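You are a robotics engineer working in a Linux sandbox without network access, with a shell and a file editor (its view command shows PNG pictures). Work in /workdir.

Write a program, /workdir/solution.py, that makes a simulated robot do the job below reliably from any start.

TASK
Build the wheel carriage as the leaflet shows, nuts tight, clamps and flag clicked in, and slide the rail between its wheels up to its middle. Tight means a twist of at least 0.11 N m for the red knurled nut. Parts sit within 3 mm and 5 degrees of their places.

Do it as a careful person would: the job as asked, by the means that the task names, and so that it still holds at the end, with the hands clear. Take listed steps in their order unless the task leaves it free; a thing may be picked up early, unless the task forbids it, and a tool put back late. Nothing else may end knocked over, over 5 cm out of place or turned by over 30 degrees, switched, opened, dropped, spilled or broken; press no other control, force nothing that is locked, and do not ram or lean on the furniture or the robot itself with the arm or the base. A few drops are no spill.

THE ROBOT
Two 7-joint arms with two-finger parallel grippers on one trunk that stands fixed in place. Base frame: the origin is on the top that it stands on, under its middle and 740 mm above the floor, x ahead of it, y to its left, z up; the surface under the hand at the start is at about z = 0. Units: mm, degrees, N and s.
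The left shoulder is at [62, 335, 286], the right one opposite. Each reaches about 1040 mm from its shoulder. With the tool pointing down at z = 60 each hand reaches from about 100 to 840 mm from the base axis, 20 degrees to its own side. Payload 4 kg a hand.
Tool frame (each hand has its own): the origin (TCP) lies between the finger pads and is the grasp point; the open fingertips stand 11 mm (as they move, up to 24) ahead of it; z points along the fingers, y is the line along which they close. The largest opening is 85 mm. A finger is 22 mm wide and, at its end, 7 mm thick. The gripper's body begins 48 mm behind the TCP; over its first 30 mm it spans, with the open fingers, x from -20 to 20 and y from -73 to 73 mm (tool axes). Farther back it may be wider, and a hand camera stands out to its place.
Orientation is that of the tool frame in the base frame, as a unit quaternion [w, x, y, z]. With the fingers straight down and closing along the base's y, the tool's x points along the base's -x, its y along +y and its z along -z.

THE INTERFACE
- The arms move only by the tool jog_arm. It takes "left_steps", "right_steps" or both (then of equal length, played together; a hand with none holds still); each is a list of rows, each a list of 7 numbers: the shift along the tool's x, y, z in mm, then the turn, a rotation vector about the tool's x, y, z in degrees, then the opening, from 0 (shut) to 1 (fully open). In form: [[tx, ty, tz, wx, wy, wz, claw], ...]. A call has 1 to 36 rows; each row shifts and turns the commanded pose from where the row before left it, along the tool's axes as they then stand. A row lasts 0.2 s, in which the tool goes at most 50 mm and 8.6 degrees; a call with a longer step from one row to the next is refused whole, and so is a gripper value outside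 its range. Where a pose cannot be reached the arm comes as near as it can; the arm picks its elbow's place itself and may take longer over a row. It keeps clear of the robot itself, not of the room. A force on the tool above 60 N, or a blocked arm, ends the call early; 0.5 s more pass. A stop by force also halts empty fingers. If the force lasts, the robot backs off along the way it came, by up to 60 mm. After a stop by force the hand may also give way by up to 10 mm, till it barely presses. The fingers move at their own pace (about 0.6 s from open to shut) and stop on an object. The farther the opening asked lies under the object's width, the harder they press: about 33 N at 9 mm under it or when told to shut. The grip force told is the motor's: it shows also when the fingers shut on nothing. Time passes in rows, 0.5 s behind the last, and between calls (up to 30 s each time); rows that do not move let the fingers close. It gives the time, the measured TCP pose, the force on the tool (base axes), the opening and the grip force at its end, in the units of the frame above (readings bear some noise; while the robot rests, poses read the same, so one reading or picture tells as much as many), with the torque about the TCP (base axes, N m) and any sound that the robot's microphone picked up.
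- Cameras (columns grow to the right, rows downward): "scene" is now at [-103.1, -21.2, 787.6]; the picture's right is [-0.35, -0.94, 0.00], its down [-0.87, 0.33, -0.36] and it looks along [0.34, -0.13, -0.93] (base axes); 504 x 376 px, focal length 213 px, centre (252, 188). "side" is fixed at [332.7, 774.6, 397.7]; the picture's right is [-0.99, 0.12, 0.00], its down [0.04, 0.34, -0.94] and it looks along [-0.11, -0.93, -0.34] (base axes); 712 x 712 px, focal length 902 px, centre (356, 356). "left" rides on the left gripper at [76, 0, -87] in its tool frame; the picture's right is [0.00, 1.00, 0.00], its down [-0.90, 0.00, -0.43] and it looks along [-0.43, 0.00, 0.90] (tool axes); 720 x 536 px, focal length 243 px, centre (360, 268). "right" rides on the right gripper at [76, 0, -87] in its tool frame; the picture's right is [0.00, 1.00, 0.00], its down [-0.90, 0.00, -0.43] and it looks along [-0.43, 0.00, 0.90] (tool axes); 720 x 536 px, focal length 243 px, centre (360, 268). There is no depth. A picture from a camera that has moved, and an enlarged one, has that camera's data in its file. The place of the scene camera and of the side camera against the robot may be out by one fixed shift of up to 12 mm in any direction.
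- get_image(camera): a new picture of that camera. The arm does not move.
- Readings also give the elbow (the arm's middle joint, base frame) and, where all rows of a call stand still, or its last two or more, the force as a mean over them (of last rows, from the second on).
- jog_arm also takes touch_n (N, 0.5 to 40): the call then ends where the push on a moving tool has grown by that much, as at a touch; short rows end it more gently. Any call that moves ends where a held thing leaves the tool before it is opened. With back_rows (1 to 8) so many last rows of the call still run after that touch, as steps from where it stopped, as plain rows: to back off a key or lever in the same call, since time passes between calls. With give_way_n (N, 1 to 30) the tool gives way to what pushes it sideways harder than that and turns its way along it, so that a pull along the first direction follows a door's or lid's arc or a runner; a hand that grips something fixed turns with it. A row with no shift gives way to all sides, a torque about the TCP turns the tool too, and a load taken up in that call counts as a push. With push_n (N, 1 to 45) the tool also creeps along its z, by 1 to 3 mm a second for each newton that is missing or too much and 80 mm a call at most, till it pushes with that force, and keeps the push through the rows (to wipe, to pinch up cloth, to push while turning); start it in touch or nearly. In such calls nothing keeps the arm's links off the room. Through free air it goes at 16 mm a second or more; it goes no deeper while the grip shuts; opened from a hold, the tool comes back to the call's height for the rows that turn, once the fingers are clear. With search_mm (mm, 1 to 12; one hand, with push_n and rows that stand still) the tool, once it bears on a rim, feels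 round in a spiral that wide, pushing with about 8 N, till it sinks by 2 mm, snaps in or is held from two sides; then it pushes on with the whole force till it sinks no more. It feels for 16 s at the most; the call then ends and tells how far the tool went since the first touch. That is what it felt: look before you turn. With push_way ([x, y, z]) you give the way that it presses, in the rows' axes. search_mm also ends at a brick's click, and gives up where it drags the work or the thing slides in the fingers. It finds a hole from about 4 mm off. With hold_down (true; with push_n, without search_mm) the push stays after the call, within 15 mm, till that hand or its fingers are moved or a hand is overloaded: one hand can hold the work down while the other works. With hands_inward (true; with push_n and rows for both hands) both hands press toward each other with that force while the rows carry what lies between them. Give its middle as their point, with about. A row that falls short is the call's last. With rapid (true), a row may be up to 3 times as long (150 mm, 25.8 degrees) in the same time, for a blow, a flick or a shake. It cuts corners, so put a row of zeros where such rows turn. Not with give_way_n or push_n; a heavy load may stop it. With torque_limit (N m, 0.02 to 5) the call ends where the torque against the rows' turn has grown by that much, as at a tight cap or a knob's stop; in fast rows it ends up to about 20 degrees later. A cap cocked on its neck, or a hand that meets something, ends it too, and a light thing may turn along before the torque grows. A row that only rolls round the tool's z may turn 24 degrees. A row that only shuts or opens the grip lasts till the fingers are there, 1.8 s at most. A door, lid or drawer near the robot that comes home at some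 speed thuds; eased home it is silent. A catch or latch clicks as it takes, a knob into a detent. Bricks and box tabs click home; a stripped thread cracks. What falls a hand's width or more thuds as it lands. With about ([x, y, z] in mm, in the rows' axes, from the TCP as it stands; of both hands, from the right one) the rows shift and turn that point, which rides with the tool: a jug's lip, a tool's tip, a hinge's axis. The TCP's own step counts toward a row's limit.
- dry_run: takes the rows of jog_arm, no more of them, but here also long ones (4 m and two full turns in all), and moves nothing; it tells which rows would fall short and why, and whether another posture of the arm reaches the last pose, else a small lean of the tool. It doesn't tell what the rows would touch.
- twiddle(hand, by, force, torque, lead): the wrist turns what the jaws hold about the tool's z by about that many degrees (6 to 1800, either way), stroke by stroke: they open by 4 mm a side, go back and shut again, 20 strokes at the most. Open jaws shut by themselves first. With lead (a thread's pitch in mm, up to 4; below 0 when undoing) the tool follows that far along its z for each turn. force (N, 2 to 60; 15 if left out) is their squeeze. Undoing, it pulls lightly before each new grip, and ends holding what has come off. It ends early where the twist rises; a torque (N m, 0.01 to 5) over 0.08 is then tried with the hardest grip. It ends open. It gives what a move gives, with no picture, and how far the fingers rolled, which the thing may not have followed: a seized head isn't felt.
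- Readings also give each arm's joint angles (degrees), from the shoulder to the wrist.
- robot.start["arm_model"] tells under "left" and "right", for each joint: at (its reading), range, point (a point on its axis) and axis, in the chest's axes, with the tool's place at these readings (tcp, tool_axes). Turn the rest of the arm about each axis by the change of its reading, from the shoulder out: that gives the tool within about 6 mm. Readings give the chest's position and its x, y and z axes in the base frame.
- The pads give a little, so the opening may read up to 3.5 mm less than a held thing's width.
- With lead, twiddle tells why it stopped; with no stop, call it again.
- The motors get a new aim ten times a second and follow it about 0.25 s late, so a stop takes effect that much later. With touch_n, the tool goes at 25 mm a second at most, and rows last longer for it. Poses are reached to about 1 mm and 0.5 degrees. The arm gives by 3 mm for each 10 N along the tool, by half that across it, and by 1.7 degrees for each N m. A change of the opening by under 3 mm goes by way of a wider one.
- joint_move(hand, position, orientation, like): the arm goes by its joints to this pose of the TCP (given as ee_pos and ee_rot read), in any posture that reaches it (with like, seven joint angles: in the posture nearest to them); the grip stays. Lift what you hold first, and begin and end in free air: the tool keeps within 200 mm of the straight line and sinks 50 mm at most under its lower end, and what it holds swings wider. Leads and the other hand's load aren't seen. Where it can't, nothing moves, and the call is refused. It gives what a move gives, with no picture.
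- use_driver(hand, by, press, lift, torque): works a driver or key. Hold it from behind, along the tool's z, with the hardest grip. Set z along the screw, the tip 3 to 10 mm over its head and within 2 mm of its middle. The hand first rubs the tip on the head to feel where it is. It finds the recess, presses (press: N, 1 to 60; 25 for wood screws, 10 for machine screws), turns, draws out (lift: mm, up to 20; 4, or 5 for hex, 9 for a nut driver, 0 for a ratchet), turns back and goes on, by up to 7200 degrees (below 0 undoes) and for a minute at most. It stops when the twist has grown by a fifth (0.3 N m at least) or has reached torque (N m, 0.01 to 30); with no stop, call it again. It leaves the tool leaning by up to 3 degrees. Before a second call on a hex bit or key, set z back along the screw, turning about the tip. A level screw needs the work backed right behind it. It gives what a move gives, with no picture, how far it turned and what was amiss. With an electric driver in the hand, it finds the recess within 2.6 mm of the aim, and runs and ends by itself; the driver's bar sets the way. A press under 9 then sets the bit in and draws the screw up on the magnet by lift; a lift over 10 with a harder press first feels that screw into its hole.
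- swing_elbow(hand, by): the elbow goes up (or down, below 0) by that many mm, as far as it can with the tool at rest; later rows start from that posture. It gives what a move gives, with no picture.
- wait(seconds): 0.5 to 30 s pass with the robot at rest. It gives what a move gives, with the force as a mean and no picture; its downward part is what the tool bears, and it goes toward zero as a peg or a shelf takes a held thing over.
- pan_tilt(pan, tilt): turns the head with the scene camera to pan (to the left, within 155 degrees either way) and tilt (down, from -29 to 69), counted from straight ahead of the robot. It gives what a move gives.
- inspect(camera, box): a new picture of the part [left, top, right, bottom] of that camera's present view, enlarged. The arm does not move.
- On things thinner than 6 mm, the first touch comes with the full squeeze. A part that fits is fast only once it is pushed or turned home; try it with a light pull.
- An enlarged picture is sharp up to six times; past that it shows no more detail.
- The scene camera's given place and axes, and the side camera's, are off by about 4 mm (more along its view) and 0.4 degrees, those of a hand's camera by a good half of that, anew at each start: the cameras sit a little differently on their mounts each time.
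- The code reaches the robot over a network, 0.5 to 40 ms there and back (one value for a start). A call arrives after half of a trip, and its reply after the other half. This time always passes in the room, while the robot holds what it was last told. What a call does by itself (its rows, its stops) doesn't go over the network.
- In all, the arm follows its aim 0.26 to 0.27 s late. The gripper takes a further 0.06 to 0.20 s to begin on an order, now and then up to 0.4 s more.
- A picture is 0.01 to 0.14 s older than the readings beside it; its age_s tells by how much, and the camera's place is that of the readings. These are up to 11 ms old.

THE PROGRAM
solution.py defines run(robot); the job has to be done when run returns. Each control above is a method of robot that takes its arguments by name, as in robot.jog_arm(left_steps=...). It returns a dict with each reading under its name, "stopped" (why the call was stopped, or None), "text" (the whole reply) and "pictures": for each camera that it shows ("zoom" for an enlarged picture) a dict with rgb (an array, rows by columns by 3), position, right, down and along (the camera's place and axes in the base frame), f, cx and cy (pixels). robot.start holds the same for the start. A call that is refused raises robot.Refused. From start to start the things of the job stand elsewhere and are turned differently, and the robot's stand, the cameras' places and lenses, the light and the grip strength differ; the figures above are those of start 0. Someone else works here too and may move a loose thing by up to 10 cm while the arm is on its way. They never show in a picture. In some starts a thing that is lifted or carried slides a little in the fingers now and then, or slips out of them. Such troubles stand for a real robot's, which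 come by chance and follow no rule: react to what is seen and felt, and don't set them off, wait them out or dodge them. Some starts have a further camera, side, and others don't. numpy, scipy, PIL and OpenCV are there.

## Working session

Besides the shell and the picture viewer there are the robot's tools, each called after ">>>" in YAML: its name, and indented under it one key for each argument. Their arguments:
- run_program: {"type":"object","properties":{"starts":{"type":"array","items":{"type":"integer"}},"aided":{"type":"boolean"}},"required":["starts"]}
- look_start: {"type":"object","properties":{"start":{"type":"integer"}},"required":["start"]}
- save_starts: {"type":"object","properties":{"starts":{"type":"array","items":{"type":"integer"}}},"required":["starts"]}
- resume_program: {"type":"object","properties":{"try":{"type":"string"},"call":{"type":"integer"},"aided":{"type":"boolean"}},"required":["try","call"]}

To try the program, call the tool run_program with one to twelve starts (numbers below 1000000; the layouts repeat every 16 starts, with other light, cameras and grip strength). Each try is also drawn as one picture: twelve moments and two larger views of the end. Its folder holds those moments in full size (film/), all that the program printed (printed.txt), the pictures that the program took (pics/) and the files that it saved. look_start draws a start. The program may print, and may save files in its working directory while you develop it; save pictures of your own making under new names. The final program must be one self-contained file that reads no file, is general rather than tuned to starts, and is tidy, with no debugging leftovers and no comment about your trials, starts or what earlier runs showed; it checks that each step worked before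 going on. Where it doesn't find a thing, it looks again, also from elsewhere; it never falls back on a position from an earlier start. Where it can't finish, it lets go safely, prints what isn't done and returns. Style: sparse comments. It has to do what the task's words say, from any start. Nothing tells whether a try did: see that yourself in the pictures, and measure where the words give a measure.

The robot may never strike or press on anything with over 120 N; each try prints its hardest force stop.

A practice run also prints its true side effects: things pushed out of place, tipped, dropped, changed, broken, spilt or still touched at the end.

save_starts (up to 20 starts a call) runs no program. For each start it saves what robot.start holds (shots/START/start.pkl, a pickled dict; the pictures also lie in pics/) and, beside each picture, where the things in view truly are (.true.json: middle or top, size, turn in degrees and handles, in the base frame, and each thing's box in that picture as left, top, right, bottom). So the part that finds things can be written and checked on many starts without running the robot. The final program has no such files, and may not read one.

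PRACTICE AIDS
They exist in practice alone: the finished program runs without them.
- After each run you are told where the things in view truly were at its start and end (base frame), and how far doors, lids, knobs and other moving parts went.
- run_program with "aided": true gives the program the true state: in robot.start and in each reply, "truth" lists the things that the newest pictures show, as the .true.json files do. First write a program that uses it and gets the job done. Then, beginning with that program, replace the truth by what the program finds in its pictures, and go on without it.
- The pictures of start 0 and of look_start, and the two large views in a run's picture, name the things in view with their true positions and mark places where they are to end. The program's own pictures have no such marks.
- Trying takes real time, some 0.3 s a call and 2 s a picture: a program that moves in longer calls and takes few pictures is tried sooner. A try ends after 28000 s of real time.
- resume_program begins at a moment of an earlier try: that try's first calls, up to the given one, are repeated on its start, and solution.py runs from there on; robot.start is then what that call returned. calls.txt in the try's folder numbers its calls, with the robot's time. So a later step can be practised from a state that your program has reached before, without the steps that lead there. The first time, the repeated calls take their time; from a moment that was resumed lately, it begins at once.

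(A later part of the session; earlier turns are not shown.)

```bash
cd /workdir && cat mk.sh && wc -l dev/p*.py solution.py
```

```text
#!/bin/bash
cd /workdir; cat dev/p[0-9]_*.py "$@" > solution.py; python3 -c "import ast;ast.parse(open('solution.py').read())"
   336 dev/p1_core.py
   243 dev/p2_arm.py
    93 dev/p3_room.py
   250 dev/p4_things.py
   248 dev/p5_cell.py
   370 dev/p6_handling.py
   374 dev/p7_build.py
  2027 solution.py
  3941 total
```

```bash
cd /workdir && cat dev/p1_core.py dev/p2_arm.py
```

```text
"""Builds the wheel carriage shown on the leaflet and slides the rail in.

Poses are 4x4 matrices in the base frame. Lengths are in mm, angles in degrees.
"""
import collections
import contextlib
import functools
import itertools

import cv2
import numpy as np
from scipy.ndimage import gaussian_filter1d, map_coordinates
from scipy.optimize import least_squares
from scipy.spatial.transform import Rotation


class Trouble(Exception):
    """A step went wrong; it may be tried again."""


# ---------------------------------------------------------------- geometry

UP = np.array([0.0, 0.0, 1.0])
inv = np.linalg.inv
norm = np.linalg.norm


def unit(v):
    return np.asarray(v, float) / max(norm(v), 1e-9)


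def wrap(angle, period=360.0):
    return (angle + period / 2) % period - period / 2


def bearing(v):
    return np.degrees(np.arctan2(v[1], v[0]))


def heading(angle):
    return np.array([np.cos(np.radians(angle)), np.sin(np.radians(angle)), 0.0])


def angle_between(a, b):
    return np.degrees(np.arccos(np.clip(unit(a) @ unit(b), -1, 1)))


def shift(x=0.0, y=0.0, z=0.0):
    T = np.eye(4)
    T[:3, 3] = x, y, z
    return T


def turn(x=0.0, y=0.0, z=0.0):
    T = np.eye(4)
    T[:3, :3] = cv2.Rodrigues(np.radians(np.array([x, y, z], float)))[0]
    return T


def rotvec(T):
    return np.degrees(Rotation.from_matrix(T[:3, :3]).as_rotvec())


def level(x, y, z, yaw):
    return shift(x, y, z) @ turn(z=yaw)


def moved(T, points):
    return np.asarray(points, float) @ T[:3, :3].T + T[:3, 3]


def at(T, position):
    T = T.copy()
    T[:3, 3] = position
    return T


def raised(T, by):
    return shift(z=by) @ T


def swing_to(a, b):
    """The least turn that takes direction a to direction b."""
    axis = np.cross(a, b)
    if norm(axis) < 1e-6:
        axis = np.cross(a, [0.6, 0.8, 0.0])
    return turn(*unit(axis) * angle_between(a, b))


def downward(position, yaw, lean=0.0):
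    """Tool pointing down, its camera towards yaw; a lean above 0 tips the wrist to the camera's side."""
    return level(*position, yaw) @ turn(y=lean) @ turn(x=180)


def disc(radius, z, corners=32, centre=(0, 0), phase=0.0):
    a = np.radians(phase) + np.arange(corners) * 2 * np.pi / corners
    return np.stack([centre[0] + radius * np.cos(a), centre[1] + radius * np.sin(a), np.full(corners, float(z))], 1)


def oblong(length, width, z, radius=0.0, centre=(0, 0)):
    points = []
    for k, (sx, sy) in enumerate([(1, 1), (-1, 1), (-1, -1), (1, -1)]):
        middle = np.array([centre[0] + sx * (length / 2 - radius), centre[1] + sy * (width / 2 - radius), z])
        points += [middle + radius * heading(90 * k + a) for a in np.linspace(0, 90, 4 if radius else 1)]
    return np.array(points)


def block(length, width, low, high, radius=0.0, centre=(0, 0)):
    return np.vstack([oblong(length, width, z, radius, centre) for z in (low, high)])


def brick(length, width, low, high, chamfer):
    return np.vstack([block(length, width, low + chamfer, high - chamfer, chamfer), block(length - 2 * chamfer, width - 2 * chamfer, low, high)])


def lathe(*profile, **options):
    return np.vstack([disc(radius, z, **options) for radius, z in profile])


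# ---------------------------------------------------------------- pictures

MOUNT = shift(75.7, 0, -87.2) @ turn(y=-25.5) @ turn(z=90)
HAND_PICTURE, HAND_FOCUS = np.array([720, 536]), 243.4


class View:
    """A picture and its camera; error is how the camera really sits on its mount."""

    def __init__(self, picture, error=None):
        self.rgb, self.f = picture["rgb"], picture["f"]
        self.centre = np.array([picture["cx"], picture["cy"]], float)
        u, _, vt = np.linalg.svd(np.stack([picture[k] for k in ("right", "down", "along")], 1))
        self.told = shift(*picture["position"])
        self.told[:3, :3] = u @ vt
        self.tool = self.told @ inv(MOUNT)
        self.covers, self.maps, self.bench, self.erased = [], {}, None, False
        self.correct(np.zeros(6) if error is None else error)

    def correct(self, error):
        self.camera = self.told @ shift(*error[:3]) @ turn(*error[3:])
        self.eye = self.camera[:3, 3]

    def project(self, points):
        p = (np.asarray(points, float) - self.eye) @ self.camera[:3, :3]
        return self.centre + self.f * p[..., :2] / np.maximum(p[..., 2:], 1.0)

    def onto(self, pixels, z):
        """Where the rays through these pixels meet the level z."""
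        xy = (np.asarray(pixels, float) - self.centre) / self.f
        ray = np.concatenate([xy, np.ones_like(xy[..., :1])], -1) @ self.camera[:3, :3].T
        return self.eye + ray * (z - self.eye[2]) / np.minimum(ray[..., 2:], -1e-3)

    def pixels_per_mm(self, point):
        return self.f / max((point - self.eye) @ self.camera[:3, 2], 1.0)

    def inside(self, pixels, margin=0):
        size = np.array(self.rgb.shape[1::-1])
        return np.all((pixels > margin) & (pixels < size - margin), -1)

    def cue(self, name):
        """A map that is high on things of the named look."""
        if name not in self.maps:
            r, g, b = np.moveaxis(self.rgb.astype(np.float32) + 6, 2, 0)
            total = r + g + b
            self.maps[name] = {
                "grey": lambda: np.log(b / r),
                "light": lambda: np.log(total),
                "dark": lambda: -np.log(total),
                "blue": lambda: 2 * (b - r) / total,
                "red": lambda: 2 * (r - g) / total,
                "brass": lambda: np.log(g / b),
            }[name]()
        return self.maps[name]

    def hidden(self, covers=()):
        """The pixels that the fingers or these bodies take up."""
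        image = np.zeros(self.rgb.shape[:2], np.uint8)
        for cover in [*self.covers, *covers]:
            if ((cover - self.eye) @ self.camera[:3, 2]).max() > 0:
                paint(image, self.project(cover))
        return cv2.dilate(image, np.ones((5, 5))) > 0

    def likeness(self, kind):
        """From 0 to 1, how much each pixel looks like a kind of part."""
        if "tint" not in self.maps:
            self.maps["tint"] = np.moveaxis(tints(cv2.GaussianBlur(self.rgb, (0, 0), 0.9)) - self.bench, 2, 0)
        if kind not in self.maps:
            self.maps[kind] = np.float32(kind.looks(*self.maps["tint"]) * ~self.hidden())
        return self.maps[kind]

    def erase(self, layers, dark):
        """Lets known bodies pass for bare bench. Layers go from the bottom up, as (body, whether it is plain).

        What stands out from a plain body stays. A dark part does so only by its light middle, round which some more is kept.
        """
        tint, shown = tints(cv2.GaussianBlur(self.rgb, (0, 0), 0.9)), ~self.hidden()
        owner, keep = np.full(shown.shape, -1), np.zeros(shown.shape, np.uint8)
        scale, light = self.pixels_per_mm(layers[0][0].mean(0)), tint[..., 2]
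        for k, (body, _) in enumerate(layers):
            owner[cv2.dilate(paint(np.zeros_like(keep), self.project(body)), blob(scale)) > 0] = k
        for k, (_, plain) in enumerate(layers):
            if plain and (own := shown & (owner == k)).any():
                usual, high = np.percentile(tint[own], [50, 80], axis=0)
                keep[own] = ((light > high[2] + 0.22) | (norm((tint - usual)[..., :2], axis=-1) > 0.25))[own]
        keep = cv2.morphologyEx(cv2.morphologyEx(keep, cv2.MORPH_CLOSE, blob(3.5 * scale)), cv2.MORPH_OPEN, blob(1.5 * scale))
        if dark and (owner == 0).any():
            usual = np.median(light[owner == 0])
            keep |= (cv2.dilate(keep, blob(4 * scale)) | (owner == 0)) & (light < usual - 0.35)
        self.maps["tint"] = np.moveaxis(tint - self.bench, 2, 0) * ((keep > 0) | (owner < 0))
        self.erased = True

    def flat(self, frame, half, step):
        """Redness, yellowness and lightness on a grid in a frame's level, and where the picture shows it."""
        u, v = np.meshgrid(*(np.arange(-round(h / step), round(h / step) + 1) * step for h in half))
        pixels = self.project(moved(frame, np.stack([u, v, 0 * u], -1))).astype(np.float32) - 0.5
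        rgb = cv2.GaussianBlur(self.rgb, (0, 0), max(0.4 * step * self.pixels_per_mm(frame[:3, 3]), 0.5))
        shown = cv2.remap(np.uint8(~self.hidden()), pixels, None, cv2.INTER_NEAREST) > 0
        return tints(cv2.remap(rgb, pixels, None, cv2.INTER_LINEAR)), shown


def paint(image, pixels):
    """Fills the convex hull of the pixels with ones."""
    return cv2.fillConvexPoly(image, np.int32(16 * np.clip(pixels[hull(pixels)] - 0.5, -2e4, 2e4)), 1, shift=4)


def blob(radius):
    return cv2.getStructuringElement(cv2.MORPH_ELLIPSE, (2 * int(radius + 0.5) + 1,) * 2)


def tints(rgb):
    r, g, b = np.moveaxis(np.log(rgb.astype(np.float32) + 6), -1, 0)
    return np.stack([r - g, g - b, (r + g + b) / 3], -1)


def bench_tint(tint):
    """The tint of the bare bench among these."""
    tint = tint.reshape(-1, 3)
    wood = (abs(tint[:, 0] - 0.25) < 0.25) & (abs(tint[:, 1] - 0.62) < 0.3) & (tint[:, 2] > 3.8)
    return np.median(tint[wood] if wood.any() else tint, 0)


def sample(image, pixels):
    return map_coordinates(image, [pixels[..., 1] - 0.5, pixels[..., 0] - 0.5], order=1, mode="nearest")


def hull(pixels):
    return cv2.convexHull(pixels.astype(np.float32), returnPoints=False).ravel()


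def depth_inside(polygon, pixels):
    """How far pixels lie inside a convex polygon."""
    edge = np.roll(polygon, -1, 0) - polygon
    inward = np.stack([-edge[:, 1], edge[:, 0]], 1) / np.maximum(norm(edge, axis=1), 1e-9)[:, None]
    return np.min(pixels @ inward.T - np.sum(polygon * inward, 1), -1)


def outline(view, T, solids, covers=(), spacing=4.0):
    """Points (in the thing's frame) and picture normals along the visible outline of convex solids."""
    seen = [view.project(moved(T, s)) for s in solids]
    corners = [hull(p) for p in seen]
    polygons = [p[c] for p, c in zip(seen, corners)]
    fronts = [p[hull(p)] for p in (view.project(c) for c in [*covers, *view.covers])]
    points, normals = [], []
    for k, (solid, a) in enumerate(zip(solids, corners)):
        b = np.roll(a, -1)
        edge = seen[k][b] - seen[k][a]
        length = np.maximum(norm(edge, axis=1), 1e-9)
        along = np.r_[0, np.cumsum(length)]
        s = np.arange(spacing / 2, along[-1], max(spacing, along[-1] / 400))
        i = np.searchsorted(along, s) - 1
        t = ((s - along[i]) / length[i])[:, None]
        pixels = seen[k][a[i]] + t * edge[i]
        keep = view.inside(pixels, 3)
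        for polygon in polygons[:k] + polygons[k + 1:]:
            keep &= depth_inside(polygon, pixels) < -0.5
        for polygon in fronts:
            keep &= depth_inside(polygon, pixels) < -4
        depth = np.maximum((moved(T, solid) - view.eye) @ view.camera[:3, 2:3], 1.0)
        t = t * depth[a[i]] / (t * depth[a[i]] + (1 - t) * depth[b[i]])
        points.append((solid[a[i]] * (1 - t) + solid[b[i]] * t)[keep])
        normals.append((edge[i, ::-1] * [1, -1] / length[i, None])[keep])
    return np.vstack(points), np.vstack(normals)


def find_edges(view, cue, pixels, normals, reach):
    """The strongest fall of the cue near each pixel, along its normal. Without a cue any change counts."""
    s = np.arange(-reach - 2, reach + 2.01, 0.5)
    across = normals[:, ::-1] * [1, -1]
    where = pixels[:, None, None] + s[:, None, None] * normals[:, None, None] + np.arange(-2, 3)[:, None] * across[:, None, None]

    def fall(name):
        return -2 * gaussian_filter1d(sample(view.cue(name), where).mean(2), 1.8, axis=1, order=1)

    slope = fall(cue) if cue else np.hypot(fall("light"), fall("grey"))
    k = np.argmax((slope * np.exp(-0.5 * (s / reach) ** 2))[:, 4:-4], 1) + 4
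    before, peak, after = (slope[np.arange(len(k)), k + d] for d in (-1, 0, 1))
    offset = np.clip(0.5 * (before - after) / np.minimum(before - 2 * peak + after, -1e-9), -1, 1)
    return pixels + normals * (s[k] + offset / 2)[:, None], peak


def fit_edges(views, shape, pose_of, x, reaches, prior=None, covers=(), adjust=None):
    """Refines x so that the shape, a list of (solids, cue) at pose_of(x), lies on the pictures' edges.

    Gives x and the share of the outline that lies on an edge. Reaches are in mm.
    """
    x = np.array(x, float)
    share = 0.0
    for reach in reaches:
        if adjust:
            adjust(x)
        T, matches, total = pose_of(x), [], 0
        for view in views:
            scale = view.pixels_per_mm(T[:3, 3])
            for solids, cue in shape:
                points, normals = outline(view, T, solids, covers)
                total += len(points)
                if len(points):
                    found, strength = find_edges(view, cue, view.project(moved(T, points)), normals, max(reach * scale, 2.0))
                    keep = strength > 0.012
                    matches.append((view, points[keep], normals[keep], found[keep], scale))
        if sum(len(m[1]) for m in matches) < 12:
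            return x, 0.0

        def misses(v):
            if adjust:
                adjust(v)
            pose = pose_of(v)
            return np.concatenate([np.sum((view.project(moved(pose, p)) - found) * n, 1) / scale
                                   for view, p, n, found, scale in matches])

        for _ in range(3):
            weight = 1 / np.sqrt(1 + (misses(x) / max(0.1, reach / 4)) ** 2)
            x = least_squares(lambda v: np.r_[misses(v) * weight, prior(v) if prior else []], x, max_nfev=4).x
        share = np.sum(abs(misses(x)) < 0.3) / total
    return x, share


# ---------------------------------------------------------------- arms

UPPER_ARM, FOREARM, WRIST = 420.8, 314.4, 309.5
FULL_OPENING = 85.0
MAST = np.array([-100.0, 0.0])


def tip_length(opening):
    """How far the fingertips stand ahead of the TCP."""
    return np.interp(opening, [0, 18, 24, 40, 58, 68, 85], [24.3, 24.3, 23.9, 22.6, 19.5, 17.1, 11.0])


def hand_boxes(opening):
    """One half of the hand: x, y and z ranges in the tool frame, and the berth that each box is given."""
    w, t = opening / 2, tip_length(opening)
    return [((-11, 11), (w, w + 7), (t - 38, t), 0),
            ((-8, 8), (w + 7, w + 13), (t - 38, t - 6), 0),
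            ((-14, 14), (w, w + 24), (t - 49, t - 38), 2),
            ((-19, 19), (max(w - 10, 0), min(w + 36, 70)), (-48, t - 49), 2),
            ((-20, 20), (0, min(w + 46, 72)), (-90, -48), 3),
            ((-36, 36), (0, 36), (-140, -90), 4),
            ((-53, -28), (0, 18), (-120, -80), 4),
            ((38, 102), (0, 16), (-125, -83), 4),
            ((0, 92), (0, 42), (-205, -155), 6),
            ((-40, 40), (0, 40), (-350, -140), 10)]


@functools.lru_cache(None)
def hand_shape(opening):
    """Points on the hand's surface in the tool frame, with their berths as a fourth column."""
    points = []
    for *ranges, berth in hand_boxes(opening):
        grid = np.array(list(itertools.product(*(np.linspace(a, b, int((b - a) / (5 + 4 * berth)) + 2) for a, b in ranges))))
        outer = np.isclose(grid[:, :, None], ranges).any((1, 2)) & (grid[:, 1] > 0)
        points.append(np.c_[grid[outer], np.full(outer.sum(), berth)])
    half = np.vstack(points)
    return np.vstack([half, half * [1, -1, 1, 1]])


def swing_and_yaw(T):
    swing = swing_to(-UP, T[:3, 2])
    return rotvec(swing), bearing(swing[:3, :3].T @ T[:3, 0])


class Arm:
    def __init__(self, robot, side):
        self.robot, self.side = robot, side
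        self.sign = 1 if side == "left" else -1
        self.model = {key: np.array(value) for key, value in robot.start["arm_model"][side].items()}
        self.chest = shift(*robot.start["chest position"])
        self.shoulder = moved(self.chest, [*self.model["point"][0, :2], self.model["point"][1, 2]])
        self.camera_error, self.bias, self.pictures = np.zeros(6), np.zeros(3), 0
        self.bench = self.carriage = None
        self.parked = self.snapped = False
        self.opening, self.rest = FULL_OPENING, self.shoulder
        self.note(robot.start)
        self.lose_aim()

    def note(self, reply):
        self.reply = reply
        self.snapped |= "snap" in reply["text"]
        w, x, y, z = reply[self.side + "_ee_rot"]
        self.pose = shift(*reply[self.side + "_ee_pos"] + self.bias) @ turn(*np.degrees(Rotation.from_quat([x, y, z, w]).as_rotvec()))
        self.width = reply[self.side + "_grip_width"]
        self.joints = np.array(reply[self.side + "_joint angles"])
        return reply

    def lose_aim(self):
        """The commanded pose is known only from the readings; doubt is its variance in x, y, z and turn."""
        self.aim, self.doubt = self.pose, np.full(4, 4.0)

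    def reach(self, T):
        return T[:3, 3] - WRIST * T[:3, 2] - self.shoulder

    def posture(self, T):
        """Joint angles with the elbow up, and how far (mm or degrees) they keep from their limits."""
        reach = self.reach(T)
        distance, azimuth = norm(reach), bearing(reach)
        elbow = np.arccos(np.clip((distance ** 2 - UPPER_ARM ** 2 - FOREARM ** 2) / (2 * UPPER_ARM * FOREARM), -1, 1))
        lift = np.degrees(np.arctan2(norm(reach[:2]), reach[2]) - np.arctan2(FOREARM * np.sin(elbow), UPPER_ARM + FOREARM * np.cos(elbow)))
        W = (turn(z=azimuth) @ turn(y=lift + np.degrees(elbow))).T @ T @ turn(z=180)
        j5, j6, j7 = bearing(W[:2, 2]), angle_between(W[:3, 2], UP), bearing([-W[2, 0], W[2, 1]])
        if abs(j5) > 120:
            j5, j6, j7 = wrap(j5 + 180), -j6, wrap(j7 + 180)
        joints = np.array([-self.sign * azimuth, lift, 0.0, np.degrees(elbow), self.sign * j5, j6, self.sign * j7])
        mast = norm(np.linspace(0, 1, 9)[:, None] * reach[:2] + self.shoulder[:2] - MAST, axis=1).min()
        return joints, min(distance - 246, 725 - distance, norm(reach[:2]) - 125, mast - 130, 138 - abs(azimuth), 113 - abs(j6), 165 - abs(j7))

    def chain(self, joints):
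        """A point on each joint's axis, the axes, and the tool's pose."""
        T, points, axes = self.chest, [], []
        for point, axis, angle in zip(self.model["point"], self.model["axis"], joints - self.model["at"]):
            points.append(moved(T, point))
            axes.append(T[:3, :3] @ axis)
            step = turn(*axis * angle)
            T = T @ at(step, point - step[:3, :3] @ point)
        tool = shift(*self.model["tcp"])
        tool[:3, :3] = self.model["tool_axes"].T
        return np.array(points), np.array(axes), T @ tool

    def track(self, joints, goal):
        """The joint angles after a row to goal; the arm gets there with the least motion of its joints."""
        for _ in range(2):
            points, axes, T = self.chain(joints)
            jacobian = np.vstack([np.cross(axes, T[:3, 3] - points).T / 1000, axes.T])
            miss = np.r_[np.degrees(goal[:3, 3] - T[:3, 3]) / 1000, rotvec(goal @ inv(T))]
            joints = joints + jacobian.T @ np.linalg.solve(jacobian @ jacobian.T + 1e-5 * np.eye(6), miss)
        return joints

    def leeway(self, joints):
        low, high = self.model["range"].T
        return np.minimum(joints - low, high - joints).min()

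    def links(self, joints):
        """The upper arm and the forearm as points with berths."""
        points = self.chain(joints)[0]
        line = np.vstack([np.linspace(points[1], points[3], 5)[1:], np.linspace(points[3], points[5], 4)[1:]])
        return np.c_[line, np.full(len(line), 55)]

    def swing_elbow(self):
        self.note(self.robot.swing_elbow(hand=self.side, by=200))

    def within_reach(self, T):
        """The pose, shifted on its level till the wrist is neither too near the shoulder nor too far."""
        reach = self.reach(T)
        near, far = (np.sqrt(max(d ** 2 - reach[2] ** 2, 0)) for d in (250, 722))
        radius = norm(reach[:2])
        return shift(*heading(bearing(reach)) * (np.clip(radius, max(near, 150), max(far, 150)) - radius)) @ T

    def rows(self, poses):
        rows, last = [], self.aim
        for T in poses:
            step = inv(last) @ T
            rows.append([float(v) for v in (*step[:3, 3], *rotvec(step), np.clip(self.opening / FULL_OPENING, 0, 1))])
            last = T
        return {self.side + "_steps": rows}

    def can_follow(self, poses):
        some = poses[::-(len(poses) // 36 + 1)][::-1]
        return "would fall short" not in self.robot.dry_run(**self.rows(some))["text"]

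    def follow(self, poses, still=0, **options):
        """Plays one row a pose, then some still rows. Gives the reason of a stop, or None."""
        poses = list(poses) or [self.aim]
        poses += [poses[-1]] * still
        for k in range(0, len(poses), 36):
            part, start = poses[k:k + 36], self.aim
            self.note(self.robot.jog_arm(**self.rows(part), **options))
            stopped = self.reply["stopped"] or ("out of reach" if "out of reach" in self.reply["text"] else None)
            self.aim = part[-1]
            if stopped and "row's line" in stopped:
                way = unit(part[-1][:3, 3] - start[:3, 3])
                self.aim = at(self.aim, start[:3, 3] + way * (way @ (self.pose[:3, 3] - start[:3, 3])))
                self.doubt[:3] += way ** 2
            elif stopped or set(options) - {"touch_n"}:
                self.lose_aim()
            if stopped:
                return stopped
        return None

    def steps(self, start, goal, pace=40.0, turning=7.5):
        rotation = rotvec(inv(start) @ goal)
        way = goal[:3, 3] - start[:3, 3]
        n = int(np.ceil(max(norm(way) / pace, norm(rotation) / turning, 1)))
        return [at(start @ turn(*rotation * k / n), start[:3, 3] + way * k / n) for k in range(1, n + 1)]

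    def line(self, goal, pace=30.0, still=0, **options):
        return self.follow(self.steps(self.aim, goal, pace), still, **options)

    def settle(self, noise=0.3):
        """In free air: lets the reading, which has this variance, correct what is believed of the commanded pose."""
        off = np.r_[self.pose[:3, 3] - self.aim[:3, 3], 0]
        twist = rotvec(inv(self.aim) @ self.pose)
        off[3] = 2 * norm(twist)
        self.doubt += 0.03 + 0.5 * (off ** 2 > 12 * noise)
        gain = self.doubt / (self.doubt + noise)
        self.doubt *= 1 - gain
        self.aim = at(self.aim @ turn(*twist * gain[3]), self.aim[:3, 3] + (off * gain)[:3])

    def grip(self, opening, still=1):
        self.opening = opening
        self.follow([self.aim], still)
        return self.width

    def unwind(self):
        """Rolls the hand back from near the end of its last joint."""
        _, axes, T = self.chain(self.joints)
        roll = (np.clip(self.joints[6], -120, 120) - self.joints[6]) * np.sign(axes[6] @ T[:3, 2])
        self.line(self.aim @ turn(z=roll), still=2)
        self.settle()

    def jump(self, T):
        """Goes by the joints to a pose, with the elbow up."""
        x, y, z, w = Rotation.from_matrix(T[:3, :3]).as_quat()
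        try:
            self.note(self.robot.joint_move(hand=self.side, position=(T[:3, 3] - self.bias).tolist(),
                                            orientation=[w, x, y, z], like=self.posture(T)[0].tolist()))
        except self.robot.Refused:
            return False
        self.lose_aim()
        if not self.reply["stopped"]:
            self.aim, self.doubt = T, np.full(4, 0.2)
        return not self.reply["stopped"]

    def sweep(self, start, goal, pace=36.0):
        """Poses from start to goal that keep the wrist within reach and the last joint off its stop."""
        (swing_a, yaw_a), (swing_b, yaw_b) = swing_and_yaw(start), swing_and_yaw(goal)
        azimuth_a, azimuth_b = bearing(self.reach(start)), bearing(self.reach(goal))
        turning = wrap(yaw_b - azimuth_b) - wrap(yaw_a - azimuth_a) + wrap(azimuth_b - azimuth_a)
        way = goal[:3, 3] - start[:3, 3]
        n = int(np.ceil(max(norm(way) / pace, (abs(turning) + norm(swing_b - swing_a)) / 7.5, 1)))
        poses = [start]
        for t in np.arange(1, n + 1) / n:
            T = turn(*(swing_a + (swing_b - swing_a) * t)) @ downward([0, 0, 0], yaw_a + turning * t)
            T = at(T, start[:3, 3] + way * t)
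            poses += self.steps(poses[-1], self.within_reach(T) if t < 1 else T, 48, 8.4)
        return poses[1:]

    def picture(self, box=None):
        if box is None:
            view = View(self.robot.get_image(camera=self.side)["pictures"][self.side], self.camera_error)
        else:
            view = View(self.robot.inspect(camera=self.side, box=[int(v) for v in box])["pictures"]["zoom"], self.camera_error)
        for *ranges, _ in hand_boxes(max(self.width, 0))[:5]:
            view.covers += [moved(view.tool, np.array(list(itertools.product(*ranges))) * [1, s, 1]) for s in (1, -1)]
        view.bench = self.bench
        self.agree_with(view)
        return view

    def agree_with(self, view):
        """The readings are off from the camera's place by a small fixed shift, which is averaged out of them."""
        self.pictures += 1
        step = np.clip(view.tool[:3, 3] - self.pose[:3, 3], -1.5, 1.5) / min(self.pictures, 8)
        self.bias, self.pose, self.aim = self.bias + step, shift(*step) @ self.pose, shift(*step) @ self.aim

    def look(self, point, span):
        """A picture that is enlarged round a point till it is about span mm high."""
        p = moved(inv(self.pose @ MOUNT @ shift(*self.camera_error[:3])), point)
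        scale = HAND_FOCUS / p[2]
        size = HAND_PICTURE / np.clip(HAND_PICTURE[1] / (span * scale), 1.2, 6)
        corner = np.clip(HAND_PICTURE / 2 + p[:2] * scale - size / 2, 0, HAND_PICTURE - size)
        return self.picture([*corner, *(corner + size)])
```

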